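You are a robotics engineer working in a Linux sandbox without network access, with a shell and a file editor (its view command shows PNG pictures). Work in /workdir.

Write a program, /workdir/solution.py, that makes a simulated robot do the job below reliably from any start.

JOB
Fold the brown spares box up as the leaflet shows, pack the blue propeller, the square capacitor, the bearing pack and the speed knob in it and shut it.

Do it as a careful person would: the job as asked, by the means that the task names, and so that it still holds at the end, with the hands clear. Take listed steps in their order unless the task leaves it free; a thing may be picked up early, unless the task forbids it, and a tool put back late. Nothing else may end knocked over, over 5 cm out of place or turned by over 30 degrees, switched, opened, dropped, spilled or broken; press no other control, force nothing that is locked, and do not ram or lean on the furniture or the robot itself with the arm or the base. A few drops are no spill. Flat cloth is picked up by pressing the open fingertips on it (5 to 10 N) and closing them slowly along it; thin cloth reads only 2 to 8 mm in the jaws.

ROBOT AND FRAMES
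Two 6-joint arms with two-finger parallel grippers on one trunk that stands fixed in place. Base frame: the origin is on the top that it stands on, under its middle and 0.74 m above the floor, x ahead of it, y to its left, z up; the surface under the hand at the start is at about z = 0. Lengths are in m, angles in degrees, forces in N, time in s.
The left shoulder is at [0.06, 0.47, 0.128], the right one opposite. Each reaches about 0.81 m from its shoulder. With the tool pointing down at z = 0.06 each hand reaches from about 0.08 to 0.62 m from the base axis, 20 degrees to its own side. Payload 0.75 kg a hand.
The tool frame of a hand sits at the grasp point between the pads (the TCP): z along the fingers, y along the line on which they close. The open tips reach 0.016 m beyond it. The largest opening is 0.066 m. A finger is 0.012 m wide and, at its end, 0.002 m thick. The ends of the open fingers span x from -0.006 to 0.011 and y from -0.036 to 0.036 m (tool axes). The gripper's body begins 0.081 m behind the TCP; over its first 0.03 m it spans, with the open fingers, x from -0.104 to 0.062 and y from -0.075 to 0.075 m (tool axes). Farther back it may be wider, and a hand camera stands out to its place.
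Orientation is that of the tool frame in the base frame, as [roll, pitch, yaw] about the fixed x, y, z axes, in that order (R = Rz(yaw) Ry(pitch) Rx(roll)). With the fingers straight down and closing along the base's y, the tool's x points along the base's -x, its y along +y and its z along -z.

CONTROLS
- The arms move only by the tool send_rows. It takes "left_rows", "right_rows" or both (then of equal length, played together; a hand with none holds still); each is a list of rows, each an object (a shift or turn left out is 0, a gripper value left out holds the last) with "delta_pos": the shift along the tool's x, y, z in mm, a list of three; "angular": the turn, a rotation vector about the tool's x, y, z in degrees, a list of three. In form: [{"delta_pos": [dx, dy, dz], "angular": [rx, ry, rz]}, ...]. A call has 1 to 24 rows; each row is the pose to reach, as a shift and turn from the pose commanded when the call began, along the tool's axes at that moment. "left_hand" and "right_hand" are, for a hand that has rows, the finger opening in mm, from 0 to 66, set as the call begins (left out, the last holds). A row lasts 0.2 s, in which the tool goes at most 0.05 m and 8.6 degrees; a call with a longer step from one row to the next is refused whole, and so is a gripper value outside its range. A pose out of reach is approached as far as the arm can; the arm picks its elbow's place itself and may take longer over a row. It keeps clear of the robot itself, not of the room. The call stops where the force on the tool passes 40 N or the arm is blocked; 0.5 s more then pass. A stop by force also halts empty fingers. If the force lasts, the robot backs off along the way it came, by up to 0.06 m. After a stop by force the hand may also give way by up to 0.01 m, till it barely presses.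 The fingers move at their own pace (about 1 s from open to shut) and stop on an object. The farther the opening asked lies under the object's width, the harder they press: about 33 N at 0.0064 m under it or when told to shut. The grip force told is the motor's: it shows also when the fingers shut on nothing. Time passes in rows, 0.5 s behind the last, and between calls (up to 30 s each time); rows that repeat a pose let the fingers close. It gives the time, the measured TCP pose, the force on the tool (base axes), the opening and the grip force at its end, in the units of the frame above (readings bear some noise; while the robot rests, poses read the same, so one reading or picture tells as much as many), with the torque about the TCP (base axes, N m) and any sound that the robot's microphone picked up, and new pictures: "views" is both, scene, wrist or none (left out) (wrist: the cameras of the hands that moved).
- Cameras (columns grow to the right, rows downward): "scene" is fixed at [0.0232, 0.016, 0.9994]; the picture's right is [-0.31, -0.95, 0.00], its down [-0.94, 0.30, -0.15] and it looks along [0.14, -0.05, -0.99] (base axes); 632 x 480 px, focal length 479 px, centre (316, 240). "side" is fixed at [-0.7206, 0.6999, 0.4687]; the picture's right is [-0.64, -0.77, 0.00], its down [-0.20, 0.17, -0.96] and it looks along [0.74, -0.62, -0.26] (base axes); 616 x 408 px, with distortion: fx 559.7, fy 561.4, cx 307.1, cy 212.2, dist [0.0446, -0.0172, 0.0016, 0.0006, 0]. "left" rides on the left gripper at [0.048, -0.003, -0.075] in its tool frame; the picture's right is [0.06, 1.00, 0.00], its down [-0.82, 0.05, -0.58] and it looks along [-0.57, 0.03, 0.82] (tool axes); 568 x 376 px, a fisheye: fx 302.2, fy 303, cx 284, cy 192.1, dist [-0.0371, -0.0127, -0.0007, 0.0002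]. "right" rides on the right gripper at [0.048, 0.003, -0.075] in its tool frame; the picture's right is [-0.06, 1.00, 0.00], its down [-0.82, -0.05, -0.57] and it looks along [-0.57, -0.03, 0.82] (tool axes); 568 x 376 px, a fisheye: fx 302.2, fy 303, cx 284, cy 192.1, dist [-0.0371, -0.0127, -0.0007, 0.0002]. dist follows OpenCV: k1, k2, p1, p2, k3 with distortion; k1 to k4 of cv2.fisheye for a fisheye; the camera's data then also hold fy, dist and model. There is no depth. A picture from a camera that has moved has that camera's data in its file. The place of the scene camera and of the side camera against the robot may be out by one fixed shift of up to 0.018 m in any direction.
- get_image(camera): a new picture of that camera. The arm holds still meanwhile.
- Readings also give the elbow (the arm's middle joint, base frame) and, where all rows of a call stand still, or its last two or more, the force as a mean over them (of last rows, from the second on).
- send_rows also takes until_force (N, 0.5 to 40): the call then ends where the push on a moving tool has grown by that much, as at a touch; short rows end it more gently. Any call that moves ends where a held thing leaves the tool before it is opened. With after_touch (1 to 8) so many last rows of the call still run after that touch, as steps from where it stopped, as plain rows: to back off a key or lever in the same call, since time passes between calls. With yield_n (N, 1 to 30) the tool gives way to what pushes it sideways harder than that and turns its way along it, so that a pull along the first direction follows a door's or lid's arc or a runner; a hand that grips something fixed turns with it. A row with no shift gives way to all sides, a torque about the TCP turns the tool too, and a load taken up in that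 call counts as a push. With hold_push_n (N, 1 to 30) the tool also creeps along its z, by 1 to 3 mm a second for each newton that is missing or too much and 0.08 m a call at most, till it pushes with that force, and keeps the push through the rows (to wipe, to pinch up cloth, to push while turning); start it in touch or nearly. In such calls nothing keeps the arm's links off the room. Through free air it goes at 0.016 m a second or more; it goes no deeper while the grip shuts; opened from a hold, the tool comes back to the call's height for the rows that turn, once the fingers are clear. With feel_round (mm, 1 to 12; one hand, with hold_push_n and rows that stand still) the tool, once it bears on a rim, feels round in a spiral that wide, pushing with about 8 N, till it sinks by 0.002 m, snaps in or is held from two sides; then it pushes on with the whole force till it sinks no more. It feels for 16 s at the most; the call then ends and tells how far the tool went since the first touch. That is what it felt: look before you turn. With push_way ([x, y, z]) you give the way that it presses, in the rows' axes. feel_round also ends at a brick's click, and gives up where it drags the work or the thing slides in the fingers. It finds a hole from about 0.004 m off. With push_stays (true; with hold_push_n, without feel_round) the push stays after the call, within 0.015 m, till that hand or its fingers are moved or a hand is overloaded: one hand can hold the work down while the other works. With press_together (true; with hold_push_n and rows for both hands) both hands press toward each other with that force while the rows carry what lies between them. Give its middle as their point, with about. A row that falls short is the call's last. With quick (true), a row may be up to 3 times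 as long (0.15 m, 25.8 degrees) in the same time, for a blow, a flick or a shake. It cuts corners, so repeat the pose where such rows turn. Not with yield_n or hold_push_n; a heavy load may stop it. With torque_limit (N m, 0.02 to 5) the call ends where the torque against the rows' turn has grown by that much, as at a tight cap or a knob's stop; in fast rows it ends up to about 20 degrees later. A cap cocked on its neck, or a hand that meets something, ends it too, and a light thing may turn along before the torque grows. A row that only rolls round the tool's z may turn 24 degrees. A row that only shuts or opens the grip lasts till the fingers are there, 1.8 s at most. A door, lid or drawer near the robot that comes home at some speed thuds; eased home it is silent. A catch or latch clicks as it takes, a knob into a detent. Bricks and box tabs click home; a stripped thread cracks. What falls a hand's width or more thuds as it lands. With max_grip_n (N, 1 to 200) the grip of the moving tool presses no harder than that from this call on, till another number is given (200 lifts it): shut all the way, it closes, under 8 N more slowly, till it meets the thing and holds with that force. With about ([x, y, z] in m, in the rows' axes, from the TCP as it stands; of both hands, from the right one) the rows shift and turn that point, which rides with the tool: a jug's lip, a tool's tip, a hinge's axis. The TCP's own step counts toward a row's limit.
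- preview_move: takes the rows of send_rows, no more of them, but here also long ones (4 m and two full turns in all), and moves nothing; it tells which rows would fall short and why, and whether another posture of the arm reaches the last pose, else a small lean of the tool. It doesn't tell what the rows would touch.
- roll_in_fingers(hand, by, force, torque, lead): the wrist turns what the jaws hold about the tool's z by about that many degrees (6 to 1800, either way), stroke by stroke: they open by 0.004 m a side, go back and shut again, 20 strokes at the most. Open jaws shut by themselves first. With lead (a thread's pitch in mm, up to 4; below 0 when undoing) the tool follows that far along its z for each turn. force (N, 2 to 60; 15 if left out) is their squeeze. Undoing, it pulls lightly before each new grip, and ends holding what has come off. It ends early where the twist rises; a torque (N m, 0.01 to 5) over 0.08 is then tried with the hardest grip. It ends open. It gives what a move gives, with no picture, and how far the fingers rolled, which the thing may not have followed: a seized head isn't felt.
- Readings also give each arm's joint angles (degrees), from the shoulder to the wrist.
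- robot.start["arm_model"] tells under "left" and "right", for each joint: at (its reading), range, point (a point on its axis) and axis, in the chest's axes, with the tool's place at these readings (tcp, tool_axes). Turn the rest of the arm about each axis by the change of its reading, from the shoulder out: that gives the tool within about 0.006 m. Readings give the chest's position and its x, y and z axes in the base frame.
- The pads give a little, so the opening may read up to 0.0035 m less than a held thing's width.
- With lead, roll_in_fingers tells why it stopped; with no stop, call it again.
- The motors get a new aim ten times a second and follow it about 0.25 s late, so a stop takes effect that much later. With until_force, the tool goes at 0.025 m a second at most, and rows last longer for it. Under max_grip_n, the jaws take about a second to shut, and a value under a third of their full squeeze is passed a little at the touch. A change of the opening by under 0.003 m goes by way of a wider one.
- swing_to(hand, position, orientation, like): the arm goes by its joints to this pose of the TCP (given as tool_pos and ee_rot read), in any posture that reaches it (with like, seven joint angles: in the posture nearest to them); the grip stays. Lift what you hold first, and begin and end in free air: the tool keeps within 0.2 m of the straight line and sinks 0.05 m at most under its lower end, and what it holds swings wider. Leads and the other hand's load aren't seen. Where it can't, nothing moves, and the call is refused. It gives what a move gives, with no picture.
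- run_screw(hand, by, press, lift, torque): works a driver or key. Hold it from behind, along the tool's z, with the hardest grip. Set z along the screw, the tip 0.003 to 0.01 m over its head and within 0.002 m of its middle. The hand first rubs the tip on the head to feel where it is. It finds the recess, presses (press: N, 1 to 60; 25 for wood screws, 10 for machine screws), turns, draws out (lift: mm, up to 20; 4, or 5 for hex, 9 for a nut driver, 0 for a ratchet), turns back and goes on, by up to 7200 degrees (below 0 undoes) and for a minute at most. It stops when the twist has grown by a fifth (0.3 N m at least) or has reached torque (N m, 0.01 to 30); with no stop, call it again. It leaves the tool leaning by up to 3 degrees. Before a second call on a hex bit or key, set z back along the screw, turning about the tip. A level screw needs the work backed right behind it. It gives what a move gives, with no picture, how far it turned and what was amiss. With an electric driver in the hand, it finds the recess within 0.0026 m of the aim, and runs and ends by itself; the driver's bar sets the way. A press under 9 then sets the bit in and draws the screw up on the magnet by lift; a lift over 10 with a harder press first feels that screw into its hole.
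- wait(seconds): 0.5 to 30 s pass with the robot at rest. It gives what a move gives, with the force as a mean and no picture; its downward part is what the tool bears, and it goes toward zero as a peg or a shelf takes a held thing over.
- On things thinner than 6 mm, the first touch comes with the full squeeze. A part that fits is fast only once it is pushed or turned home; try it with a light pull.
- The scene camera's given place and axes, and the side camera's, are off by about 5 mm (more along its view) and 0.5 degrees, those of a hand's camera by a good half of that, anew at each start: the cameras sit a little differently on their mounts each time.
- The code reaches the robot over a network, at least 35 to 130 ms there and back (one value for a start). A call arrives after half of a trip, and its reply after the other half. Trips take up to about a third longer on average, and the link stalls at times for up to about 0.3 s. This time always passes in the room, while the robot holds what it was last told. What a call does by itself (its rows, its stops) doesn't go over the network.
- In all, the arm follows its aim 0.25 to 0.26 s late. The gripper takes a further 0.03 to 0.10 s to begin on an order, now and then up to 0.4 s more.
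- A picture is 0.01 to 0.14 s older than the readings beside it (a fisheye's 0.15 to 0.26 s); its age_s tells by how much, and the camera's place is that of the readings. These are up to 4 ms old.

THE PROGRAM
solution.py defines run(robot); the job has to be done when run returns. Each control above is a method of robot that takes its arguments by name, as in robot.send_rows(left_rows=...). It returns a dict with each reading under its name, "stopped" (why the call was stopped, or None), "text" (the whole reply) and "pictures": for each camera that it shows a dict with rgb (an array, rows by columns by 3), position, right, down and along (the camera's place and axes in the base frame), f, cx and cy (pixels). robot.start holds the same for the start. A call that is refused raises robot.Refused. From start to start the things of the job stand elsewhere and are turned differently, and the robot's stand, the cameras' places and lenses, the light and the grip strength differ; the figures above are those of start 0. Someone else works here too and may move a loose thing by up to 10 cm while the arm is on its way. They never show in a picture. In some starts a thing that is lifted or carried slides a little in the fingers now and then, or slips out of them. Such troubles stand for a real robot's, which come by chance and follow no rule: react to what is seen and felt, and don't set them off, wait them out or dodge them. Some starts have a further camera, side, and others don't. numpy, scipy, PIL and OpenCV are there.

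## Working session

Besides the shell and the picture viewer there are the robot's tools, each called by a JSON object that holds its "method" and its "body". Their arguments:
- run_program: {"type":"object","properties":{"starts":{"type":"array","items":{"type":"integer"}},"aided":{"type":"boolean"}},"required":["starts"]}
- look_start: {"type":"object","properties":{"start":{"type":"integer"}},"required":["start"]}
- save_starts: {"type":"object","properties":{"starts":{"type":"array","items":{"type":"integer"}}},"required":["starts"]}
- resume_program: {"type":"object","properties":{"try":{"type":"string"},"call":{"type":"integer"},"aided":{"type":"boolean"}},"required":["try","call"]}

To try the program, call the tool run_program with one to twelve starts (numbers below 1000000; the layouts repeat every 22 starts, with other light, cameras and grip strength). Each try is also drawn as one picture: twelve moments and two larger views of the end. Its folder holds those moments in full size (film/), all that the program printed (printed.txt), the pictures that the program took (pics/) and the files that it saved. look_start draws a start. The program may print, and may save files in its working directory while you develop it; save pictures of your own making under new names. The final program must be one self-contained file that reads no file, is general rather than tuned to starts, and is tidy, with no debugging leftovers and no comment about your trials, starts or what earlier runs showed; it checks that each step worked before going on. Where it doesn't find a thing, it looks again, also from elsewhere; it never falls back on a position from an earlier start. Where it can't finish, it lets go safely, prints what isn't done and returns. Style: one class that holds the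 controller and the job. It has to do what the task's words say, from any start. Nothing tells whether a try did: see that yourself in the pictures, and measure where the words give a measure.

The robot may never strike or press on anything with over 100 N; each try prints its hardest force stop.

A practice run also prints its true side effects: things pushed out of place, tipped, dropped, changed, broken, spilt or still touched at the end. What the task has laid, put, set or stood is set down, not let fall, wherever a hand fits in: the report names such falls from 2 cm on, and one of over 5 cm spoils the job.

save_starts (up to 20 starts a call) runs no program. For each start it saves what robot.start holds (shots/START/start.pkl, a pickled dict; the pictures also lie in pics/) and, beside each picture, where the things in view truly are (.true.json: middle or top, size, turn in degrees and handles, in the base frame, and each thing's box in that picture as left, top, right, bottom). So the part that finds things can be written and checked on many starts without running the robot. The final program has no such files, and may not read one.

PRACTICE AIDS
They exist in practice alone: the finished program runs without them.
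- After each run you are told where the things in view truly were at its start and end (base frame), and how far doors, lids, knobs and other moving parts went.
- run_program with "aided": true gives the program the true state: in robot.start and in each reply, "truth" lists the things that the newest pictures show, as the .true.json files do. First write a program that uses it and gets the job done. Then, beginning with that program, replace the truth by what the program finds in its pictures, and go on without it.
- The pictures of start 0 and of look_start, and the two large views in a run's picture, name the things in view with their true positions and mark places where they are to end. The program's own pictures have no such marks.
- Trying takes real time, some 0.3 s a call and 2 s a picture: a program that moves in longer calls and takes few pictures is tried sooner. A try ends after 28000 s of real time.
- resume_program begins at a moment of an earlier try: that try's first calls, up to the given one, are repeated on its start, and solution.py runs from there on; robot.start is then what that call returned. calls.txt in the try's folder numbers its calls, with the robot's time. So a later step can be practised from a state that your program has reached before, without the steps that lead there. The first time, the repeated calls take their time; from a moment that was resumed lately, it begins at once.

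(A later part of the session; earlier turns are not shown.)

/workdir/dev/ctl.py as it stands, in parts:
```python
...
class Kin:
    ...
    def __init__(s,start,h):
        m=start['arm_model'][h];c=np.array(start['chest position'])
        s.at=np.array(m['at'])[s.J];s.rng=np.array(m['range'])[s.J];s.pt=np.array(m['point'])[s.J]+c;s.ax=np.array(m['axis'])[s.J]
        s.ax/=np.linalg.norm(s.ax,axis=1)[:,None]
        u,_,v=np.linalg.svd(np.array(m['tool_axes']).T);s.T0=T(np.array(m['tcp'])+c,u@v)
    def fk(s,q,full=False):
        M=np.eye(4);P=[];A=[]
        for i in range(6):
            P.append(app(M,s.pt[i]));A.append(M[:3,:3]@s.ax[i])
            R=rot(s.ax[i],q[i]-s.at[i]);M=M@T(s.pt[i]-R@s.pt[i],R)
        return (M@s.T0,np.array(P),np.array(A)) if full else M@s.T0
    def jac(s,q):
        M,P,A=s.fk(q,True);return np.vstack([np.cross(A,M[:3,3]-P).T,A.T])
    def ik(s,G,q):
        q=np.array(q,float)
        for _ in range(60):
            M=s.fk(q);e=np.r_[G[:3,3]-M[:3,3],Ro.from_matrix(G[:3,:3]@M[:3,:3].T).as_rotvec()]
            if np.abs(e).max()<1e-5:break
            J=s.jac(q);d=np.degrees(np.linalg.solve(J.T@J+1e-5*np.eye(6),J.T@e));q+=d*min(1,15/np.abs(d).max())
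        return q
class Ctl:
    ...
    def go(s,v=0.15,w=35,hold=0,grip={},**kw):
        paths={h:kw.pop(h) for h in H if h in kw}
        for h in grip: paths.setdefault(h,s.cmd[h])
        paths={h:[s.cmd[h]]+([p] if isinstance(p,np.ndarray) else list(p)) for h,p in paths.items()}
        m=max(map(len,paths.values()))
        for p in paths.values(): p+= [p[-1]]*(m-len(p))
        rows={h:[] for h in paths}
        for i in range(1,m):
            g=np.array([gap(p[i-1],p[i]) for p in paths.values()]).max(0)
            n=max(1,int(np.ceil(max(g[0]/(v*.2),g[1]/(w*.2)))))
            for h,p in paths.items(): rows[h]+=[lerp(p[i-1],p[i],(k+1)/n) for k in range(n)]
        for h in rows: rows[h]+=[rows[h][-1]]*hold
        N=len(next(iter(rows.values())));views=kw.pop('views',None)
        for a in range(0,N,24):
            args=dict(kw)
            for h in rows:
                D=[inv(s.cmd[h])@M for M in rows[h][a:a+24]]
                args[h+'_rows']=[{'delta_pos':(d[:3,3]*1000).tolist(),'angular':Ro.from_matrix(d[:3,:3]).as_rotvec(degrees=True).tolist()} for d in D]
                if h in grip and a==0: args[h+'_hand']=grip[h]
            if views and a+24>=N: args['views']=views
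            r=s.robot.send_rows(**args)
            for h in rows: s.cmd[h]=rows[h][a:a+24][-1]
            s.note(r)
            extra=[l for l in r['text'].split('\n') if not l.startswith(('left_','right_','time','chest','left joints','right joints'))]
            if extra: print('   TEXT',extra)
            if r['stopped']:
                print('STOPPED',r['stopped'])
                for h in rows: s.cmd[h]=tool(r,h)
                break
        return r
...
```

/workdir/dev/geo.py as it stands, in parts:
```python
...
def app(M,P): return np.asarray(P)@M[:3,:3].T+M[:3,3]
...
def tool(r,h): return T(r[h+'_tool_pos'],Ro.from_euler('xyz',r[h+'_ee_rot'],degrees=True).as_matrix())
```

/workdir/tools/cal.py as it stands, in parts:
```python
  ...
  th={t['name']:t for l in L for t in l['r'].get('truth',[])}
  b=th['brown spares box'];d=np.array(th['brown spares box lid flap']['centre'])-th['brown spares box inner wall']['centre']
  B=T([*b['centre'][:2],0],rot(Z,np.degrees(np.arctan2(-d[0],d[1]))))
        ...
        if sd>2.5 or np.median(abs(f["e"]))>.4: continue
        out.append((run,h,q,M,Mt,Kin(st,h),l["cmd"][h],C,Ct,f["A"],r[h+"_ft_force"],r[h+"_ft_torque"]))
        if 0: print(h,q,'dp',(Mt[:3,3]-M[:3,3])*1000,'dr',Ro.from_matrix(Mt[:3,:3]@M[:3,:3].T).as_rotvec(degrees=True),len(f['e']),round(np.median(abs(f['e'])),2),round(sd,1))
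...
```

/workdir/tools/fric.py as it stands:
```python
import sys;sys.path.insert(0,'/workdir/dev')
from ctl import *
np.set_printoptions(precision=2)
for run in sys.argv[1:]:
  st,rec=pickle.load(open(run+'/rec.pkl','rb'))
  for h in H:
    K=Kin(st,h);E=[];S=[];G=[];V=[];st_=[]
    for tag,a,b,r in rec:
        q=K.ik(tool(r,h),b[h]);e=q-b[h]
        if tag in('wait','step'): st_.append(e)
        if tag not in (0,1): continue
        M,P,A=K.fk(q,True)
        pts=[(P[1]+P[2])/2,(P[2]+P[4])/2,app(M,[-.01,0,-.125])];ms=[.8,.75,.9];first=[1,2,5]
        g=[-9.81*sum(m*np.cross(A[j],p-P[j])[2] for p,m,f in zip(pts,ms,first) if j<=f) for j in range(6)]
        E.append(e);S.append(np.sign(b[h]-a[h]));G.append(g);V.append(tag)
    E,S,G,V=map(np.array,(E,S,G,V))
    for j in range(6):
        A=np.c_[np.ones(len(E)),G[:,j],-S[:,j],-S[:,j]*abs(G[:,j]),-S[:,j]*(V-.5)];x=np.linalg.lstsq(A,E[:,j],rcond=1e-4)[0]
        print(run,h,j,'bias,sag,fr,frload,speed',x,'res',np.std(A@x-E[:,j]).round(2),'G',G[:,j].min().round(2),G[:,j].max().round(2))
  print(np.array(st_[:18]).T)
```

```bash
cd /workdir && cat runs/006*/out.txt | head; python3 tools/fric.py runs/006*
```

```text
runs/006_start14 left 0 bias,sag,fr,frload,speed [ 0.13 -0.    0.36  0.    0.04] res 0.18 G -0.0 -0.0
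runs/006_start14 left 1 bias,sag,fr,frload,speed [-0.04  0.11  0.11  0.08 -0.08] res 0.18 G 1.56 8.29
runs/006_start14 left 2 bias,sag,fr,frload,speed [-0.08  0.03  0.39  0.02  0.19] res 0.32 G 2.93 3.99
runs/006_start14 left 3 bias,sag,fr,frload,speed [-0.73 -0.09  0.13  0.1  -0.1 ] res 0.24 G -0.52 0.42
runs/006_start14 left 4 bias,sag,fr,frload,speed [-0.    0.02  0.11  0.31 -0.04] res 0.23 G -0.39 0.41
runs/006_start14 left 5 bias,sag,fr,frload,speed [ 0.32  1.72  0.28  1.29 -0.07] res 0.24 G -0.05 0.06
runs/006_start14 right 0 bias,sag,fr,frload,speed [ 0.06 -0.    0.34  0.   -0.02] res 0.16 G -0.0 -0.0
runs/006_start14 right 1 bias,sag,fr,frload,speed [-0.23  0.12  0.18  0.07 -0.02] res 0.18 G 1.27 8.46
runs/006_start14 right 2 bias,sag,fr,frload,speed [-0.52  0.21  0.09  0.1   0.01] res 0.29 G 2.57 4.06
runs/006_start14 right 3 bias,sag,fr,frload,speed [-0.79  0.03  0.14  0.12  0.05] res 0.2 G -0.46 0.39
runs/006_start14 right 4 bias,sag,fr,frload,speed [ 0.14  0.45  0.12 -0.   -0.07] res 0.23 G -0.37 0.43
runs/006_start14 right 5 bias,sag,fr,frload,speed [ 0.29 -2.89  0.34 -1.7  -0.03] res 0.27 G -0.05 0.06
[[-0.42 -0.35 -0.13 -0.07 -0.24 -0.03 -0.24 -0.22 -0.02  0.32  0.44  0.28  0.13  0.38  0.42  0.27  0.36  0.4 ]
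 [-0.35 -0.27 -0.31 -0.43 -0.33 -0.47 -0.55 -0.34 -0.11  0.19  0.43  0.53  0.59  0.33  0.47  0.66  0.55  0.36]
 [-0.13 -0.29 -0.31 -0.42 -0.46 -0.31 -0.27 -0.36 -0.02  0.12  0.33  0.44  0.5   0.44  0.62  0.46  0.71  0.58]
 [-0.75 -0.99 -1.17 -1.28 -1.05 -1.27 -1.04 -0.93 -0.68 -0.99 -1.07 -0.63 -0.45 -0.72 -0.85 -0.53 -0.46 -0.47]
 [-0.12  0.   -0.07  0.02  0.14 -0.24 -0.01 -0.03  0.26  0.44  0.29  0.29  0.33 -0.03  0.23  0.26 -0.06 -0.05]
 [ 0.52  0.36  0.07  0.72  0.44  0.61  0.33  0.3   0.51  0.86  0.88  0.43  0.17  0.41  0.49  0.65  0.43  0.4 ]]
runs/006_start2 left 0 bias,sag,fr,frload,speed [ 0.11 -0.    0.34  0.   -0.  ] res 0.17 G -0.0 -0.0
runs/006_start2 left 1 bias,sag,fr,frload,speed [ 0.06  0.11  0.18  0.07 -0.12] res 0.21 G 1.56 8.3
runs/006_start2 left 2 bias,sag,fr,frload,speed [ 0.13 -0.05  0.53 -0.02  0.19] res 0.36 G 2.93 3.98
runs/006_start2 left 3 bias,sag,fr,frload,speed [-0.73 -0.4   0.15  0.   -0.14] res 0.3 G -0.52 0.42
runs/006_start2 left 4 bias,sag,fr,frload,speed [-0.05 -0.18  0.09  0.41 -0.06] res 0.23 G -0.39 0.41
runs/006_start2 left 5 bias,sag,fr,frload,speed [ 0.32  0.84  0.26 -0.99 -0.07] res 0.27 G -0.05 0.06
runs/006_start2 right 0 bias,sag,fr,frload,speed [-0.01 -0.    0.29  0.    0.03] res 0.12 G -0.0 -0.0
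runs/006_start2 right 1 bias,sag,fr,frload,speed [-0.4   0.15  0.17  0.07 -0.02] res 0.15 G 1.28 8.46
runs/006_start2 right 2 bias,sag,fr,frload,speed [-0.73  0.17  0.23  0.05  0.  ] res 0.26 G 2.58 4.07
runs/006_start2 right 3 bias,sag,fr,frload,speed [-0.37  0.13  0.14  0.07 -0.04] res 0.22 G -0.47 0.38
runs/006_start2 right 4 bias,sag,fr,frload,speed [ 0.33  0.53  0.12  0.19 -0.11] res 0.19 G -0.37 0.43
runs/006_start2 right 5 bias,sag,fr,frload,speed [ 0.13 -0.15  0.29  0.38 -0.03] res 0.23 G -0.05 0.06
[[-0.27 -0.28 -0.42 -0.32 -0.38 -0.12 -0.41 -0.26 -0.08  0.14  0.27  0.26  0.12  0.32  0.18  0.28  0.25  0.27]
 [-0.04 -0.09 -0.15 -0.27 -0.33 -0.24 -0.3   0.01  0.24  0.47  0.5   0.63  0.62  0.61  0.72  0.67  0.68  0.65]
 [-0.47 -0.46 -0.31 -0.18 -0.28 -0.35 -0.31 -0.36 -0.09  0.16  0.37  0.5   0.52  0.36  0.22  0.31  0.29  0.42]
 [-0.53 -0.48 -0.09 -0.21 -0.29 -0.49 -0.17 -0.4  -0.21 -0.07 -0.16 -0.06 -0.05 -0.18 -0.17 -0.24 -0.25 -0.12]
 [ 0.31 -0.   -0.09 -0.07 -0.15 -0.15  0.16  0.08  0.14  0.42  0.25  0.41  0.26  0.25  0.48  0.39  0.41  0.34]
 [ 0.62  0.41 -0.01 -0.12 -0.35 -0.05 -0.34 -0.25 -0.08  0.11  0.23  0.19 -0.11  0.17  0.17  0.3   0.2   0.03]]
```

```bash
cd /workdir && cat > tools/fric2.py <<'E'
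import sys;sys.path.insert(0,'/workdir/dev')
from ctl import *
np.set_printoptions(precision=2)
for run in sys.argv[1:]:
  st,rec=pickle.load(open(run+'/rec.pkl','rb'))
  for h in H:
    K=Kin(st,h);E=[];A=[];p0=tool(st,h)[:3,3];JJ=[];Q=[]
    for tag,a,b,r in rec:
        if tag not in (0,1): continue
        q=K.ik(tool(r,h),b[h]);e=q-b[h]
        M,P,Ax=K.fk(q,True)
        pts=[(P[1]+P[2])/2,(P[2]+P[4])/2,app(M,[-.01,0,-.125])];ms=[.8,.75,.9];first=[1,2,5]
        g=np.array([-9.81*sum(m*np.cross(Ax[j],p-P[j])[2] for p,m,f in zip(pts,ms,first) if j<=f) for j in range(6)])
        S=np.sign(b[h]-a[h]);J=K.jac(q)
        Ad=np.eye(6);Ad[:3,3:]=np.cross(np.eye(3),M[:3,3]-p0).T
        W=np.degrees(np.linalg.solve(J,Ad))*np.r_[[.001]*3,[np.pi/180]*3]
        A.append(np.c_[W,np.diag(g)[:,[1,2,4]],np.diag(-S),np.diag(-S*abs(g))[:,1:2]]);E.append(e);JJ.append(J);Q.append(q)
    A=np.vstack(A);E=np.concatenate(E);x=np.linalg.lstsq(A,E,rcond=None)[0];R=(A@x-E).reshape(-1,6)
    C=np.array([J@np.radians(r) for J,r in zip(JJ,R)])*np.r_[[1000]*3,[57.3]*3]
    print(run,h,st[h+'_ee_rot'],'T',x[:6],'sag',x[6:9],'fr',x[9:],'\n  res',R.std(0),'cart',C.std(0),'autocorr',np.array([np.corrcoef(R[1:,j],R[:-1,j])[0,1] for j in range(6)]))
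    Q=np.array(Q);per=np.linspace(.05,8,6000)
    for j in range(6):
        a=abs(np.exp(2j*np.pi*per[:,None]*Q[:,j])@R[:,j])/len(R)*2;print('   ',round(1/per[a.argmax()],3),round(a.max(),2),end='')
    print()
print(np.corrcoef(R.T));print(np.corrcoef(C.T))
E
python3 tools/fric2.py runs/006*
```

```text
runs/006_start14 left [179.9, -1.1, -179.8] T [ 0.28 -0.31  5.1   0.21 -0.96 -0.06] sag [0.14 0.12 0.44] fr [0.35 0.14 0.46 0.16 0.13 0.31 0.08] 
  res [0.12 0.13 0.17 0.19 0.16 0.19] cart [0.66 0.6  0.65 0.18 0.16 0.16] autocorr [-0.08  0.14  0.23  0.43 -0.03  0.19]
    0.133 0.06    0.569 0.07    0.736 0.09    0.594 0.1    0.911 0.09    0.156 0.09
runs/006_start14 right [-180.0, -1.1, 180.0] T [-0.03 -0.47  4.84 -0.22 -0.93  0.03] sag [0.14 0.15 0.28] fr [0.34 0.18 0.44 0.16 0.11 0.32 0.07] 
  res [0.13 0.15 0.2  0.19 0.16 0.23] cart [0.64 0.77 0.66 0.15 0.17 0.17] autocorr [ 0.02  0.34  0.35  0.34  0.06 -0.01]
    0.253 0.07    0.126 0.07    2.787 0.09    0.16 0.1    0.138 0.07    0.178 0.1
runs/006_start2 left [179.9, -1.2, -180.0] T [ 0.41 -0.59  5.17  0.03 -1.12 -0.06] sag [0.15 0.14 0.38] fr [0.33 0.21 0.46 0.15 0.12 0.24 0.07] 
  res [0.09 0.12 0.14 0.19 0.16 0.19] cart [0.53 0.63 0.67 0.18 0.15 0.15] autocorr [-0.01  0.25 -0.08  0.38  0.06  0.12]
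    0.371 0.04    0.165 0.06    0.151 0.07    1.513 0.11    0.164 0.08    0.137 0.1
runs/006_start2 right [-179.6, -0.9, -179.9] T [ 0.1  -0.16  4.2   0.16 -0.74  0.01] sag [0.14 0.14 0.56] fr [0.29 0.15 0.42 0.15 0.14 0.31 0.07] 
  res [0.11 0.12 0.15 0.2  0.14 0.17] cart [0.55 0.54 0.55 0.16 0.16 0.15] autocorr [0.27 0.19 0.15 0.48 0.05 0.25]
    0.348 0.06    0.775 0.06    0.558 0.07    0.478 0.1    0.128 0.07    0.563 0.09
[[ 1.    0.08 -0.09 -0.38 -0.1   0.6 ]
 [ 0.08  1.   -0.73 -0.12  0.35 -0.  ]
 [-0.09 -0.73  1.    0.07 -0.61  0.02]
 [-0.38 -0.12  0.07  1.    0.22 -0.31]
 [-0.1   0.35 -0.61  0.22  1.   -0.15]
 [ 0.6  -0.    0.02 -0.31 -0.15  1.  ]]
[[ 1.   -0.11 -0.08 -0.27 -0.45  0.21]
 [-0.11  1.    0.07  0.31  0.12  0.05]
 [-0.08  0.07  1.    0.41 -0.05 -0.11]
 [-0.27  0.31  0.41  1.    0.33 -0.31]
 [-0.45  0.12 -0.05  0.33  1.   -0.38]
 [ 0.21  0.05 -0.11 -0.31 -0.38  1.  ]]
```

```bash
cd /workdir
cat > dev/core.py <<'E'
import re
import numpy as np
import cv2
from scipy.spatial.transform import Rotation
from scipy.ndimage import map_coordinates

HANDS = ("left", "right")
X, Y, Z = np.eye(3)
JOINTS = [0, 1, 3, 4, 5, 6]
DRAG = np.array([0.33, 0.17, 0.45, 0.155, 0.125, 0.30])
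DRAG_PER_LOAD = np.array([0, 0.07, 0, 0, 0, 0])
SAG_PER_LOAD = np.array([0, 0.142, 0.14, 0, 0.4, 0])
GAIN = np.array([43., 265, 227, 10.4, 37, 10.4])


def unit(v):
    v = np.asarray(v, float)
    return v / np.linalg.norm(v, axis=-1, keepdims=True)


def rot(axis, degrees):
    x, y, z = axis
    k = np.array([[0, -z, y], [z, 0, -x], [-y, x, 0]])
    a = np.radians(degrees)
    return np.eye(3) + np.sin(a) * k + (1 - np.cos(a)) * k @ k


def pose(p=(0, 0, 0), r=np.eye(3)):
    m = np.eye(4)
    m[:3, :3], m[:3, 3] = r, p
    return m


def inv(m):
    return pose(-m[:3, :3].T @ m[:3, 3], m[:3, :3].T)


def at(m, points):
    return np.asarray(points) @ m[:3, :3].T + m[:3, 3]


def hinge(point, axis, degrees):
    r = rot(axis, degrees)
    return pose(point - r @ point, r)


def twist(x):
    return pose(x[:3], Rotation.from_rotvec(x[3:6], degrees=True).as_matrix())


def turn_of(r):
    return Rotation.from_matrix(r[:3, :3]).as_rotvec(degrees=True)


def squared(r):
    u, _, v = np.linalg.svd(r)
    return u @ v


def blend(a, b, t):
    r = a[:3, :3] @ Rotation.from_rotvec(t * turn_of(inv(a) @ b), degrees=True).as_matrix()
    return pose((1 - t) * a[:3, 3] + t * b[:3, 3], r)


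def axes(z, y):
    z = unit(z)
    y = unit(np.asarray(y, float) - z * (z @ y))
    return np.array([np.cross(y, z), y, z]).T


def project(cam, p):
    x, y, z = p[..., 0], p[..., 1], p[..., 2]
    k = cam.get("dist", np.zeros(5))
    if cam.get("model") == "fisheye":
        r = np.hypot(x, y) + 1e-9
        t = np.arctan2(r, z)
        s = t * np.polyval([*k[3::-1], 1], t * t) / r
        a, b = x * s, y * s
    else:
        a, b = x / z, y / z
        r2 = a * a + b * b
        s = np.polyval([k[4], k[1], k[0], 1], r2)
        a, b = (a * s + 2 * k[2] * a * b + k[3] * (r2 + 2 * a * a),
                b * s + 2 * k[3] * a * b + k[2] * (r2 + 2 * b * b))
    return np.stack([cam["f"] * a + cam["cx"], cam.get("fy", cam["f"]) * b + cam["cy"]], -1)


class Trouble(Exception):
    pass


class Core:
    def __init__(self, robot):
        self.robot = robot
        self.reply = start = robot.start
        chest = pose(1000 * np.array(start["chest position"]), squared(np.array(start["chest axes"]).T))
        self.arm = {}
        for h in HANDS:
            m = start["arm_model"][h]
            self.arm[h] = dict(
                at=np.array(m["at"])[JOINTS], range=np.array(m["range"])[JOINTS],
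                point=at(chest, 1000 * np.array(m["point"])[JOINTS]),
                axis=unit(np.array(m["axis"])[JOINTS]) @ chest[:3, :3].T,
                tool=chest @ pose(1000 * np.array(m["tcp"]), squared(np.array(m["tool_axes"]).T)))
        self.offset = {h: np.zeros(6) for h in HANDS}
        self.mount = {h: np.zeros(6) for h in HANDS + ("scene", "side")}
        self.sent = {h: self.read_pose(h) for h in HANDS}
        self.aim = {h: self.read_joints(h) for h in HANDS}
        self.lean = {h: np.zeros(6) for h in HANDS}
        self.push = {h: np.zeros(3) for h in HANDS}

    def chain(self, h, q):
        arm, m, points, ways = self.arm[h], np.eye(4), [], []
        for point, axis, angle in zip(arm["point"], arm["axis"], q - arm["at"]):
            points.append(at(m, point))
            ways.append(m[:3, :3] @ axis)
            m = m @ hinge(point, axis, angle)
        return m @ arm["tool"], np.array(points), np.array(ways)

    def solve(self, h, goal, q):
        q = np.array(q, float)
        for _ in range(50):
            m, points, ways = self.chain(h, q)
            miss = np.r_[(goal[:3, 3] - m[:3, 3]) / 1000, np.radians(turn_of(goal @ inv(m)))]
            if abs(miss).max() < 2e-5:
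                break
            jac = np.vstack([np.cross(ways, m[:3, 3] - points).T / 1000, ways.T])
            step = np.degrees(np.linalg.solve(jac.T @ jac + 1e-6 * np.eye(6), jac.T @ miss))
            q += step * min(1, 15 / abs(step).max())
        return q

    def read_pose(self, h):
        r = Rotation.from_euler("xyz", self.reply[h + "_ee_rot"], degrees=True).as_matrix()
        return pose(1000 * np.array(self.reply[h + "_tool_pos"]), r)

    def read_joints(self, h):
        return self.solve(h, self.read_pose(h), np.array(self.reply[h + "_joint angles"])[JOINTS])

    def tool(self, h):
        return self.chain(h, self.read_joints(h) + self.offset[h])[0]

    def goal(self, h):
        return self.chain(h, self.aim[h] + self.offset[h])[0]

    def command(self, h, q, lean, push):
        m, points, ways = self.chain(h, q)
        masses = (((points[1] + points[2]) / 2, 0.8, 1), ((points[2] + points[4]) / 2, 0.75, 2),
                  (at(m, [-10, 0, -125]), 0.9, 5))
        load = -0.00981 * sum(kg * np.cross(ways, p - points)[:, 2] * (np.arange(6) <= last)
                              for p, kg, last in masses)
        press = np.degrees(np.cross(ways, at(m, [0, 0, 14]) - points) @ push / 1000 / GAIN)
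        return self.chain(h, q + lean * (DRAG + DRAG_PER_LOAD * abs(load)) - SAG_PER_LOAD * load + press)[0]

    def heard(self, reply):
        self.reply = reply

    def swing(self, h, goal):
        q = self.solve(h, goal, self.aim[h] + self.offset[h]) - self.offset[h]
        m = self.command(h, q, 0, np.zeros(3))
        self.heard(self.robot.swing_to(
            hand=h, position=(m[:3, 3] / 1000).tolist(), like=np.insert(q, 2, 0).tolist(),
            orientation=Rotation.from_matrix(m[:3, :3]).as_euler("xyz", degrees=True).tolist()))
        self.sent[h], self.aim[h], self.lean[h], self.push[h] = m, q, np.zeros(6), np.zeros(3)

    def move(self, paths, speed=150, spin=35, grip=None, push=None, hold=0, **options):
        grip, push = grip or {}, push or {}
        paths = {**{h: [] for h in (*grip, *push)}, **paths}
        paths = {h: [self.goal(h), *np.reshape(p, (-1, 4, 4))] for h, p in paths.items()}
        legs = max(2, *map(len, paths.values()))
        poses = {h: [] for h in paths}
        for i in range(1, legs):
            ends = {h: (p[min(i, len(p)) - 1], p[min(i, len(p) - 1)]) for h, p in paths.items()}
            need = max(max(np.linalg.norm(a[:3, 3] - b[:3, 3]) / speed, np.linalg.norm(turn_of(inv(a) @ b)) / spin)
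                       for a, b in ends.values())
            n = max(1, int(np.ceil(need / 0.2 - 0.05)))
            for h, (a, b) in ends.items():
                poses[h] += [blend(a, b, (k + 1) / n) for k in range(n)]
        rows = {h: [] for h in paths}
        for h in paths:
            q, lean = self.aim[h], self.lean[h]
            for i, m in enumerate(poses[h] + poses[h][-1:] * max(hold, 3 - len(poses[h]) if push else 0)):
                new = self.solve(h, m, q + self.offset[h]) - self.offset[h]
                q, lean = new, np.clip(lean + (new - q) / 0.1, -1, 1)
                force = self.push[h] + (np.asarray(push.get(h, self.push[h])) - self.push[h]) * min(1, (i + 1) / 3)
                rows[h].append((self.command(h, q, lean, force), q, lean, force))
        for first in range(0, len(rows[h]), 24):
            call = dict(options)
            for h in rows:
                steps = [inv(self.sent[h]) @ row[0] for row in rows[h][first:first + 24]]
                call[h + "_rows"] = [{"delta_pos": s[:3, 3].tolist(), "angular": turn_of(s).tolist()} for s in steps]
                if h in grip and first == 0:
                    call[h + "_hand"] = float(grip[h])
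            self.heard(self.robot.send_rows(**call))
            for h in rows:
                self.sent[h], self.aim[h], self.lean[h], self.push[h] = rows[h][first:first + 24][-1]
            if self.reply["stopped"] or "out of reach" in self.reply["text"]:
                raise Trouble(self.reply["stopped"] or "a pose was out of reach")

    def picture(self, name):
        reply = self.robot.get_image(camera=name)
        cam = dict(reply["pictures"][name], name=name)
        cam["place"] = pose(1000 * np.array(cam["position"]), squared(np.array([cam["right"], cam["down"], cam["along"]]).T))
        if name in HANDS:
            cam.update(joints=self.read_joints(name), place=inv(self.read_pose(name)) @ cam["place"],
                       opening=1000 * self.reply[name + "_width"])
        self.saw(reply, cam)
        return cam

    def saw(self, reply, cam):
        pass

    def camera(self, cam):
        m = cam["place"] @ twist(self.mount[cam["name"]])
        return self.chain(cam["name"], cam["joints"] + self.offset[cam["name"]])[0] @ m if "joints" in cam else m
E
cat > dev/dbg.py <<'E'
import sys,pickle,traceback
from core import *
np.set_printoptions(precision=1,suppress=True,linewidth=200)
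DOWN=np.diag([-1.,1,-1])
SHORT={'left side':'LS','right side':'RS','left front ear':'LFE','right front ear':'RFE','left back ear':'LBE','right back ear':'RBE','front wall':'FW','wall top':'WT','inner wall':'IW','back wall':'BW','lid':'LID','lid flap':'FL','left lid wing':'LW','right lid wing':'RW'}
class Dbg:
    n=0;truth=None
    def heard(s,r):
        s.n+=1;super().heard(r);s.note(r)
        extra=[l for l in r['text'].split('\n') if not l.startswith(('left_','right_','time','chest','left joints','right joints'))]
        if extra: print('   TEXT',s.n,extra)
    def saw(s,r,cam):
        s.n+=1;s.note(r);s.pics=getattr(s,'pics',[])+[dict(cam,n=s.n,truth=dict(s.truth),tools={h:s.tool(h) for h in HANDS})]
    def note(s,r):
        s.truth=s.truth or {}
        for t in r.get('truth',[]) or []:
            n=t['name'].replace('brown spares ','').replace('box ','');s.truth[SHORT.get(n,n)]=dict(t,n=s.n)
    def tbox(s):
        b=s.truth['box'];a=b['yaw']
        return pose([b['centre'][0]*1000,b['centre'][1]*1000,0],rot(Z,a))
    def ang(s):
        if 'box' not in s.truth: return ''
        b=s.truth['box']
        return f"box {b['centre']} {b['yaw']} t{b['tilt']} "+' '.join(f"{k}={t['now']:.0f}{'' if t['n']==s.n else '?'}" for k,t in s.truth.items() if 'now' in t and abs(t['now'])>.5)
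    def show(s,h,tag='',B=np.eye(4)):
        M=inv(B)@s.tool(h);C=inv(B)@s.goal(h);t=[0,0,16]
        print(f"{s.n} t={s.reply['time']:.0f} {tag} {h[0]} tip",at(M,t),'err',at(M,t)-at(C,t),'F',B[:3,:3].T@s.reply[h+'_ft_force'],'w',round(s.reply[h+'_width']*1000,1),s.ang())
class D(Dbg,Core):
    def __init__(s,robot):
        sys.stdout=open('out.txt','w',buffering=1)
        if 'arm_model' not in robot.start: robot.start['arm_model']=pickle.load(open('/workdir/shots/2/start.pkl','rb'))['arm_model']
        super().__init__(robot);s.note(robot.start)
        s.offset=dict(left=np.array([1.5,.4,-.4,-1,-2.9,2.8]),right=np.array([-1.5,-.2,0,2,1.5,-1]))
        s.mount.update(left=np.array([.7,.7,1.3,.1,.1,0]),right=np.array([1.5,-2.4,-.8,-.3,-.3,-.3]))
def tip(p,R,t=(0,0,16)): return pose(np.array(p,float)-R@np.array(t,float),R)
def runner(f):
    def run(robot):
        c=D(robot)
        try: f(c)
        except Exception: print(traceback.format_exc()[-600:])
        pickle.dump(getattr(c,'pics',[]),open('pics.pkl','wb'))
    return run
E
cat > solution.py <<'E'
import sys;sys.path.insert(0,'/workdir/dev')
from dbg import *
@runner
def run(c):
    B=c.tbox();L,R='left','right'
    c.swing(L,pose([300,300,200],DOWN));c.show(L)
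    c.swing(R,pose([300,-300,200],DOWN));c.show(R)
    rng=np.random.default_rng(0)
    for i in range(5):
        c.move({L:pose([300,250,150]+rng.uniform(-50,50,3),DOWN),R:pose([300,-250,150]+rng.uniform(-50,50,3),DOWN)},hold=1);c.show(L);c.show(R)
    # right camera looks at the left gripper
    c.move({R:pose([300,-20,100],axes([0,np.sin(np.radians(55)),-np.cos(np.radians(55))],[-1,0,0]))})
    for yaw,g in ((0,66),(-90,66),(-90,0),(-180,0)):
        c.move({L:pose([300,100,100],rot(Z,yaw)@DOWN)},grip={L:g},hold=6);cam=c.picture(R);c.pics[-1]['T']=inv(c.camera(cam))@c.tool(L)
    c.move({R:pose([300,-300,200],DOWN)})
    Rr=rot(Z,-90)@DOWN
    c.move({L:B@tip([0,0,30],Rr)})
    rec=[]
    def log(t): c.show(L,t,B);rec.append((c.sent[L],c.reply))
    for z in (10,6,4,2,0,-4,-8,-12):
        c.move({L:B@tip([0,0,z],Rr)},speed=20,hold=3);log('z')
    for d in ([5,0],[10,0],[20,0],[30,0],[0,0],[-15,0],[-30,0],[0,0],[0,5],[0,10],[0,-5],[0,-10]):
        c.move({L:B@tip([*d,-12],Rr)},speed=20,hold=3);log('d')
    c.move({L:B@tip([0,0,60],Rr)});log('up')
    pickle.dump((c.robot.start,rec),open('rec.pkl','wb'))
E
```

```text
(no output)
```

{"method": "run_program", "body": {"starts": [2], "aided": true}}

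```text
start 2: the program ran to its end; ended at 75 s after 39 calls; force stops 0; side effects: none; picture: runs/007_start2/film.png
truly, at the start (base frame, m): brown spares box middle [0.233, -0.007, 0.002], turned -15.0 degrees; blue propeller middle [0.119, -0.202, 0.011], turned 91.0 degrees; brown spares box inside top [0.233, -0.006, 0.003], turned -15.0 degrees; square capacitor middle [0.235, -0.353, 0.009], turned -11.0 degrees; bearing pack middle [0.166, -0.294, 0.009], turned 126.0 degrees; speed knob middle [0.279, -0.294, 0.009], turned 113.0 degrees; brown spares box lid flap middle [0.307, 0.278, 0.002], turned to 0.0 degrees (shut 90.0, open 0.0); brown spares box inner wall middle [0.193, -0.16, 0.002], turned to -0.0 degrees (shut 90.0, open 0.0); brown spares box right front ear middle [0.313, -0.137, 0.002], turned to -0.0 degrees (shut 90.0, open 0.0); brown spares box wall top middle [0.2, -0.134, 0.002], turned to -0.0 degrees (shut 90.0, open 0.0); brown spares box front wall middle [0.206, -0.107, 0.002], turned to -0.0 degrees (shut 90.0, open 0.0); brown spares box lid middle [0.283, 0.188, 0.002], turned to -0.0 degrees (shut 90.0, open 0.0); brown spares box right lid wing middle [0.381, 0.165, 0.002], turned to 0.0 degrees (shut 90.0, open 0.0); brown spares box left lid wing middle [0.187, 0.216, 0.002], turned to 0.0 degrees (shut 90.0, open 0.0)
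truly, at the end (base frame, m): brown spares box middle [0.233, -0.021, 0.002], turned -15.0 degrees; blue propeller middle [0.119, -0.204, 0.011], turned 89.0 degrees; brown spares box inside top [0.233, -0.019, 0.003], turned -15.0 degrees; square capacitor middle [0.235, -0.353, 0.009], turned -11.0 degrees; bearing pack middle [0.166, -0.294, 0.009], turned 126.0 degrees; speed knob middle [0.279, -0.294, 0.009], turned 113.0 degrees; brown spares box back wall middle [0.26, 0.079, 0.002], turned to 0.1 degrees (shut 90.0, open 0.0); brown spares box left side middle [0.126, 0.008, 0.002], turned to 0.2 degrees (shut 90.0, open 0.0); brown spares box right side middle [0.34, -0.05, 0.002], turned to 0.3 degrees (shut 90.0, open 0.0); brown spares box front wall middle [0.206, -0.121, 0.002], turned to 0.1 degrees (shut 90.0, open 0.0); brown spares box left back ear middle [0.154, 0.107, 0.002], turned to 0.4 degrees (shut 90.0, open 0.0); brown spares box right back ear middle [0.367, 0.049, 0.002], turned to 0.2 degrees (shut 90.0, open 0.0); brown spares box wall top middle [0.198, -0.147, 0.002], turned to 0.0 degrees (shut 90.0, open 0.0); brown spares box left front ear middle [0.099, -0.093, 0.002], turned to -0.0 degrees (shut 90.0, open 0.0); brown spares box right front ear middle [0.312, -0.151, 0.002], turned to -0.0 degrees (shut 90.0, open 0.0); brown spares box inner wall middle [0.191, -0.173, 0.002], turned to 0.0 degrees (shut 90.0, open 0.0)
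truly, parts that move: brown spares box lid flap turns from 90 (shut) to 0 (open) degrees: 0 at the start, 0 to 0 on the way, 0 at the end; brown spares box inner wall turns from 90 (shut) to 0 (open) degrees: -0 at the start, -0 to -0 on the way, 0 at the end; brown spares box right front ear turns from 90 (shut) to 0 (open) degrees: -0 at the start, -0 to -0 on the way, -0 at the end; brown spares box wall top turns from 90 (shut) to 0 (open) degrees: -0 at the start, -0 to -0 on the way, 0 at the end; brown spares box front wall turns from 90 (shut) to 0 (open) degrees: -0 at the start, -0 to 0.2 on the way, 0.1 at the end; brown spares box lid turns from 90 (shut) to 0 (open) degrees: -0 at the start, -0 to -0 on the way, -0 at the end; brown spares box right lid wing turns from 90 (shut) to 0 (open) degrees: 0 at the start, 0 to 0 on the way, 0 at the end; brown spares box left lid wing turns from 90 (shut) to 0 (open) degrees: 0 at the start, 0 to 0 on the way, 0 at the end
```

```bash
cd /workdir && cat runs/007*/out.txt | cut -c1-130; cat > tools/fing.py <<'E'
import sys;sys.path.insert(0,'/workdir/dev')
from dbg import *
P=pickle.load(open('runs/007_start2/pics.pkl','rb'));ims=[]
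for i,c in enumerate(P):
    a,z=np.meshgrid(np.arange(-70,70,1/3),np.arange(-130,30,1/3))
    pts=np.stack([a,a*0+(-33 if i==0 else 0),z],-1) if i in(0,3) else np.stack([a*0,a,z],-1)
    uv=project(c,at(c['T'],pts)).astype(np.float32);im=cv2.remap(c['rgb'],uv[...,0],uv[...,1],cv2.INTER_CUBIC)[...,::-1]
    im=(255*(im/255)**.5).astype(np.uint8).copy()
    im[::30,::3]=(0,0,255);im[::3,::30]=(0,0,255);im[390]=(0,255,0);im[:,210]=(0,255,0);ims.append(im);print(inv(c['T'])[:3,3])
cv2.imwrite('view/a.png',np.hstack(ims))
E
python3 tools/fing.py
```

```text
1 t=2  l tip [303.  299.9 184.9] err [ 3.  -0.1  0.9] F [ 4.2 -1.9  1.5] w 66.0 box [0.233, -0.007, 0.002] -15.0 t0 
2 t=3  r tip [ 300.8 -300.3  188.3] err [ 0.8 -0.3  4.3] F [0.6 0.  2.5] w 66.0 box [0.233, -0.007, 0.002] -15.0 t0 
3 t=4  l tip [313.4 226.7  86.7] err [-0.3 -0.3 -1.4] F [-2.8  4.4 -0.3] w 66.0 box [0.233, -0.007, 0.002] -15.0 t0 
3 t=4  r tip [ 250.5 -218.8  174.3] err [-1.1 -0.1 -1. ] F [-2.4 -3.5 -1.9] w 66.0 box [0.233, -0.007, 0.002] -15.0 t0 
4 t=6  l tip [309.5 273.7 137. ] err [-1.1  0.7 -1.4] F [-0.4 -1.  -2.5] w 66.0 box [0.233, -0.007, 0.002] -15.0 t0 
4 t=6  r tip [ 344.1 -220.1   83.1] err [ 0.6 -1.7 -1.2] F [-2.9 -2.7  0.2] w 66.0 box [0.233, -0.007, 0.002] -15.0 t0 
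5 t=8  l tip [335.5 204.9 154.9] err [-0.2  1.5 -2.1] F [-4.8  4.2 -2.1] w 66.0 box [0.233, -0.007, 0.002] -15.0 t0 
5 t=8  r tip [ 267.1 -214.2  137.2] err [-0.5 -0.5 -1. ] F [2.9 3.8 0.5] w 66.0 box [0.233, -0.007, 0.002] -15.0 t0 
6 t=10  l tip [280.8 243.2  86.1] err [ 0.8  1.  -0.7] F [ 4.3 -3.1  0.7] w 66.0 box [0.233, -0.007, 0.002] -15.0 t0 
6 t=10  r tip [ 261.9 -233.6  148.1] err [-0.5 -0.7 -0.6] F [ 0.9  3.2 -0.1] w 66.0 box [0.233, -0.007, 0.002] -15.0 t0 
7 t=11  l tip [311.4 239.5 182.6] err [-0.2  1.2 -1.1] F [-3.6  2.6 -1.8] w 66.0 box [0.233, -0.007, 0.002] -15.0 t0 
7 t=11  r tip [ 347.9 -232.2  148. ] err [-0.2 -0.8 -1. ] F [-3.7 -4.3 -2. ] w 66.0 box [0.233, -0.007, 0.002] -15.0 t0 
19 t=39 z l tip [-0.5  0.9  8.8] err [-0.5  0.8 -1.3] F [-0.6  0.2  1.3] w 0.0 box [0.233, -0.007, 0.002] -15.0 t0 
20 t=41 z l tip [-0.1  0.6  4.9] err [-0.   0.6 -1.1] F [ 0.5 -0.6  1.7] w 0.0 box [0.233, -0.007, 0.002] -15.0 t0 
21 t=42 z l tip [-0.   0.1  3.9] err [-0.   0.1 -0.1] F [ 1.6 -0.1  6. ] w 0.0 box [0.233, -0.007, 0.002] -15.0 t0 
22 t=44 z l tip [-0.   0.1  3.9] err [-0.   0.1  1.9] F [0.2 1.5 8.2] w 0.0 box [0.233, -0.007, 0.002] -15.0 t0 
23 t=45 z l tip [-0.1  0.1  3.8] err [-0.1  0.1  3.8] F [ 0.2  1.7 10.5] w 0.0 box [0.233, -0.007, 0.002] -15.0 t0 
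24 t=47 z l tip [ 0.2 -0.4  3.8] err [ 0.2 -0.4  7.8] F [-1.5  3.  15.7] w 0.0 box [0.233, -0.008, 0.002] -15.0 t0 
25 t=48 z l tip [ 0.5 -1.   3.9] err [ 0.5 -1.1 11.9] F [-3.7  6.2 16.4] w 0.0 box [0.233, -0.008, 0.002] -15.0 t0 
26 t=50 z l tip [ 0.5 -1.2  3.9] err [ 0.5 -1.2 15.9] F [-5.2  6.6 21.8] w 0.0 box [0.233, -0.009, 0.002] -15.0 t0 
27 t=51 d l tip [ 3.3 -4.6  3.8] err [-1.7 -4.6 15.8] F [-9.3  8.7 17.5] w 0.0 box [0.235, -0.012, 0.002] -15.0 t0 
28 t=53 d l tip [ 6.1 -7.3  4.1] err [-3.9 -7.3 16.1] F [-10.3   8.9  17.3] w 0.0 box [0.237, -0.016, 0.002] -15.0 t0 
29 t=55 d l tip [ 11.3 -10.6   3.8] err [ -8.7 -10.6  15.8] F [-11.1   8.   15.8] w 0.0 box [0.241, -0.02, 0.002] -15.0 t0 
30 t=57 d l tip [ 19.  -13.6   3.8] err [-11.  -13.6  15.8] F [-10.3   5.7  15.7] w 0.0 box [0.248, -0.024, 0.002] -15.0 t0 
31 t=60 d l tip [11.4 -2.9  4.2] err [11.4 -2.9 16.2] F [ 7.4 -6.4  7. ] w 0.0 box [0.243, -0.013, 0.002] -15.0 t0 
32 t=62 d l tip [ 1.4 -0.3  4.1] err [16.4 -0.3 16.1] F [ 7.7 -5.   8.6] w 0.0 box [0.234, -0.009, 0.002] -15.0 t0 
33 t=64 d l tip [-13.3   0.3   4.3] err [16.7  0.3 16.3] F [ 8.1 -4.2  9. ] w 0.0 box [0.22, -0.005, 0.002] -15.0 t0 
34 t=67 d l tip [-5.7 -8.6  4. ] err [-5.7 -8.6 16. ] F [-9.4  8.8 16.6] w 0.0 box [0.226, -0.015, 0.002] -16.0 t0 
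35 t=68 d l tip [-5.5 -8.5  4. ] err [ -5.5 -13.5  16. ] F [ 0.4 -7.   9.6] w 0.0 box [0.226, -0.015, 0.002] -16.0 t0 
36 t=70 d l tip [-4.3 -4.   4.1] err [ -4.3 -14.   16.1] F [ 1.3 -9.4  8.7] w 0.0 box [0.228, -0.011, 0.002] -16.0 t0 
37 t=72 d l tip [ 0.2 -9.   4. ] err [ 0.2 -4.  16. ] F [-6.4 10.2 17.7] w 0.0 box [0.231, -0.017, 0.002] -16.0 t0 
38 t=74 d l tip [  2.7 -12.7   3.8] err [ 2.7 -2.7 15.8] F [-6.2 10.9 17.5] w 0.0 box [0.233, -0.021, 0.002] -15.0 t0 
39 t=75 up l tip [-0.3  0.5 57.9] err [-0.3  0.5 -2.1] F [-1.3  0.4 -3.4] w 0.0 box [0.233, -0.021, 0.002] -15.0 t0 
[   3.9 -208.    -2.2]
[-206.5   -4.4   -2.5]
[-205.3   -4.1   -2.5]
[ -3.4 206.1  -3.5]
```

View /workdir/view/a.png

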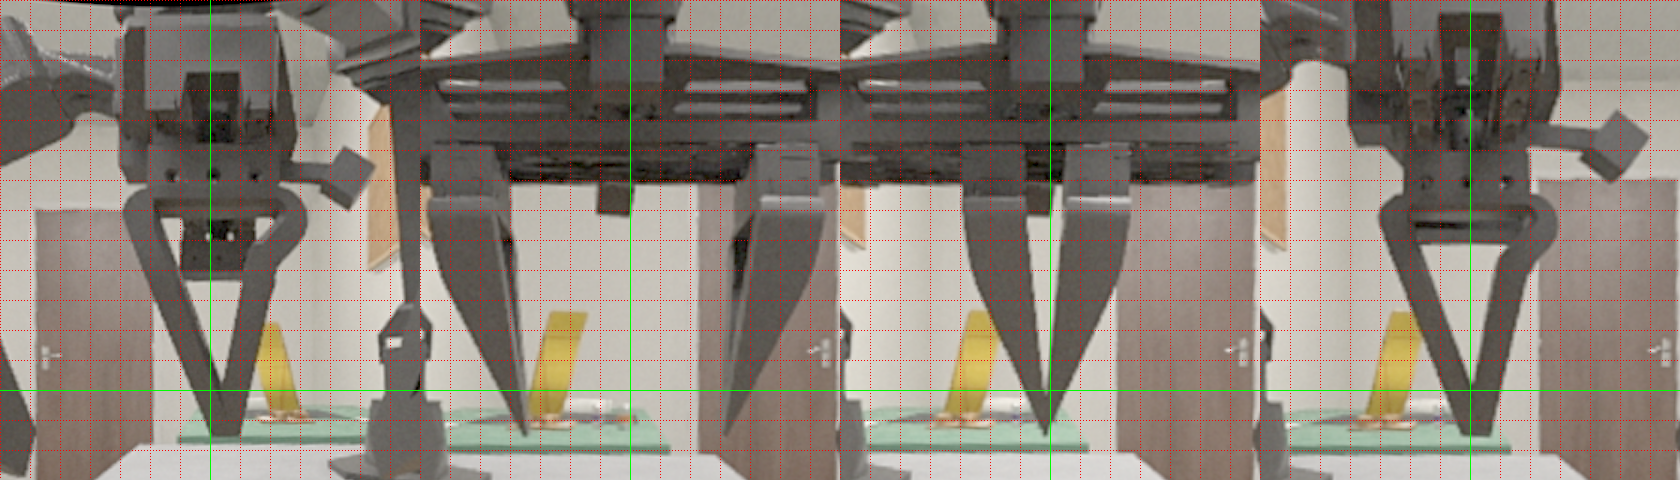

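```bash
cd /workdir
python3 - <<'E'
import sys;sys.path.insert(0,'/workdir/dev')
from dbg import *
st,rec=pickle.load(open('runs/007_start2/rec.pkl','rb'))
class Rb: start=st
c=Core(Rb);E=[];Tq=[];h='left'
for sent,r in rec:
    c.reply=r;q=c.read_joints(h);e=q-c.solve(h,sent,q);m,p,w=c.chain(h,q)
    E.append(e);Tq.append(np.cross(w,m[:3,3]-p)@r[h+'_ft_force']/1000+w@r[h+'_ft_torque'])
E=np.array(E);Tq=np.array(Tq)
for j in range(6):
    k=np.polyfit(np.radians(E[:,j]),Tq[:,j],1);print(j,k,np.std(np.polyval(k,np.radians(E[:,j]))-Tq[:,j]).round(2),E[:,j].min().round(2),E[:,j].max().round(2))
E
cat > solution.py <<'E'
import sys;sys.path.insert(0,'/workdir/dev')
from dbg import *
@runner
def run(c):
    B=c.tbox();L,R='left','right'
    c.swing(L,pose([330,300,200],DOWN))
    c.swing(R,pose([300,-300,200],DOWN))
    TP=(3.3,0,16)
    Rh=rot(X,30)@rot(Z,-90)@DOWN
    Rh=rot(Y,-15)@rot(X,25)@rot(Z,180)@DOWN
    c.move({R:[B@tip([0,-140,100],rot(Z,90)@DOWN),B@tip([10,-50,40],Rh,TP)]},grip={R:0})
    c.move({R:B@tip([10,-50,3],Rh,TP)},speed=40);c.move({},push={R:[0,0,-10]});c.show(R,'hold',B)
    def log(t): c.picture('scene');c.show(L,t,B)
    Rs=rot(Y,40)@rot(Z,90)@DOWN
    Rs=rot(Y,40)@rot(Z,-90)@DOWN
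    c.move({L:B@tip([145,30,40],Rs,TP)},grip={L:0})
    c.move({L:B@tip([145,30,0],Rs,TP)},speed=40);c.move({},push={L:[0,0,-2]});c.show(L,'down',B)
    for x in (133,127,120,110):
        c.move({L:B@tip([x,30,0],Rs,TP)},speed=20);log('scoop')
    c.picture(L)
    for x,z in ((100,10),(92,20),(88,30)):
        c.move({L:B@tip([x,30,z],Rs,TP)},speed=30,push={L:[0,0,0]});log('lift')
    for x,z in ((88,30),(75,28),(62,20)):
        c.move({L:B@tip([x,30,z],Rs,TP)},speed=40);log('push')
        c.move({L:B@tip([145,30,30],Rs,TP)},speed=60);log('free')
        c.heard(c.robot.wait(seconds=20));log('wait')
E
```

```text
0 [63.7  0.1] 0.26 -1.8 2.03
1 [168.2  -4.7] 1.42 -1.15 1.9
2 [183.9  -2.1] 0.72 -0.76 1.31
3 [102.  -0.] 0.22 -0.38 0.56
4 [141.8  -0. ] 0.81 -0.43 1.38
5 [10. -0.] 0.02 -0.5 0.71
```

{"method": "run_program", "body": {"starts": [2], "aided": true}}

```text
start 2: the program ran to its end; ended at 27 s after 12 calls; force stops 0; side effects: spares box is still touched; spares box back is still touched; picture: runs/008_start2/film.png
truly, at the start (base frame, m): brown spares box middle [0.233, -0.007, 0.002], turned -15.0 degrees; blue propeller middle [0.119, -0.202, 0.011], turned 91.0 degrees; brown spares box inside top [0.233, -0.006, 0.003], turned -15.0 degrees; square capacitor middle [0.235, -0.353, 0.009], turned -11.0 degrees; bearing pack middle [0.166, -0.294, 0.009], turned 126.0 degrees; speed knob middle [0.279, -0.294, 0.009], turned 113.0 degrees; brown spares box lid flap middle [0.307, 0.278, 0.002], turned to 0.0 degrees (shut 90.0, open 0.0); brown spares box inner wall middle [0.193, -0.16, 0.002], turned to -0.0 degrees (shut 90.0, open 0.0); brown spares box right front ear middle [0.313, -0.137, 0.002], turned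 to -0.0 degrees (shut 90.0, open 0.0); brown spares box wall top middle [0.2, -0.134, 0.002], turned to -0.0 degrees (shut 90.0, open 0.0); brown spares box front wall middle [0.206, -0.107, 0.002], turned to -0.0 degrees (shut 90.0, open 0.0); brown spares box lid middle [0.283, 0.188, 0.002], turned to -0.0 degrees (shut 90.0, open 0.0); brown spares box right lid wing middle [0.381, 0.165, 0.002], turned to 0.0 degrees (shut 90.0, open 0.0); brown spares box left lid wing middle [0.187, 0.216, 0.002], turned to 0.0 degrees (shut 90.0, open 0.0)
truly, at the end (base frame, m): brown spares box middle [0.233, -0.006, 0.002], turned -15.0 degrees; blue propeller middle [0.119, -0.202, 0.011], turned 91.0 degrees; brown spares box inside top [0.233, -0.005, 0.003], turned -15.0 degrees; square capacitor middle [0.235, -0.353, 0.009], turned -11.0 degrees; bearing pack middle [0.166, -0.294, 0.009], turned 126.0 degrees; speed knob middle [0.279, -0.294, 0.009], turned 113.0 degrees; brown spares box right back ear middle [0.366, 0.065, 0.002], turned to 0.1 degrees (shut 90.0, open 0.0); brown spares box front wall middle [0.207, -0.106, 0.002], turned to 0.0 degrees (shut 90.0, open 0.0); brown spares box wall top middle [0.2, -0.133, 0.002], turned to -0.0 degrees (shut 90.0, open 0.0); brown spares box back wall middle [0.259, 0.094, 0.002], turned to 0.0 degrees (shut 90.0, open 0.0); brown spares box inner wall middle [0.193, -0.159, 0.002], turned to -0.0 degrees (shut 90.0, open 0.0); brown spares box right side middle [0.34, -0.034, 0.002], turned to 0.1 degrees (shut 90.0, open 0.0); brown spares box right lid wing middle [0.382, 0.166, 0.002], turned to 0.0 degrees (shut 90.0, open 0.0); brown spares box right front ear middle [0.313, -0.136, 0.002], turned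 to 0.0 degrees (shut 90.0, open 0.0); brown spares box left front ear middle [0.1, -0.08, 0.002], turned to 0.0 degrees (shut 90.0, open 0.0); brown spares box left side middle [0.126, 0.022, 0.002], turned to 0.0 degrees (shut 90.0, open 0.0)
truly, parts that move: brown spares box lid flap turns from 90 (shut) to 0 (open) degrees: 0 at the start, 0 to 0 on the way, 0 at the end; brown spares box inner wall turns from 90 (shut) to 0 (open) degrees: -0 at the start, -0 to -0 on the way, -0 at the end; brown spares box right front ear turns from 90 (shut) to 0 (open) degrees: -0 at the start, -0 to -0 on the way, 0 at the end; brown spares box wall top turns from 90 (shut) to 0 (open) degrees: -0 at the start, -0 to -0 on the way, -0 at the end; brown spares box front wall turns from 90 (shut) to 0 (open) degrees: -0 at the start, -0 to -0 on the way, 0 at the end; brown spares box lid turns from 90 (shut) to 0 (open) degrees: -0 at the start, -0 to -0 on the way, -0 at the end; brown spares box right lid wing turns from 90 (shut) to 0 (open) degrees: 0 at the start, 0 to 0 on the way, 0 at the end; brown spares box left lid wing turns from 90 (shut) to 0 (open) degrees: 0 at the start, 0 to 0 on the way, 0 at the end
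```

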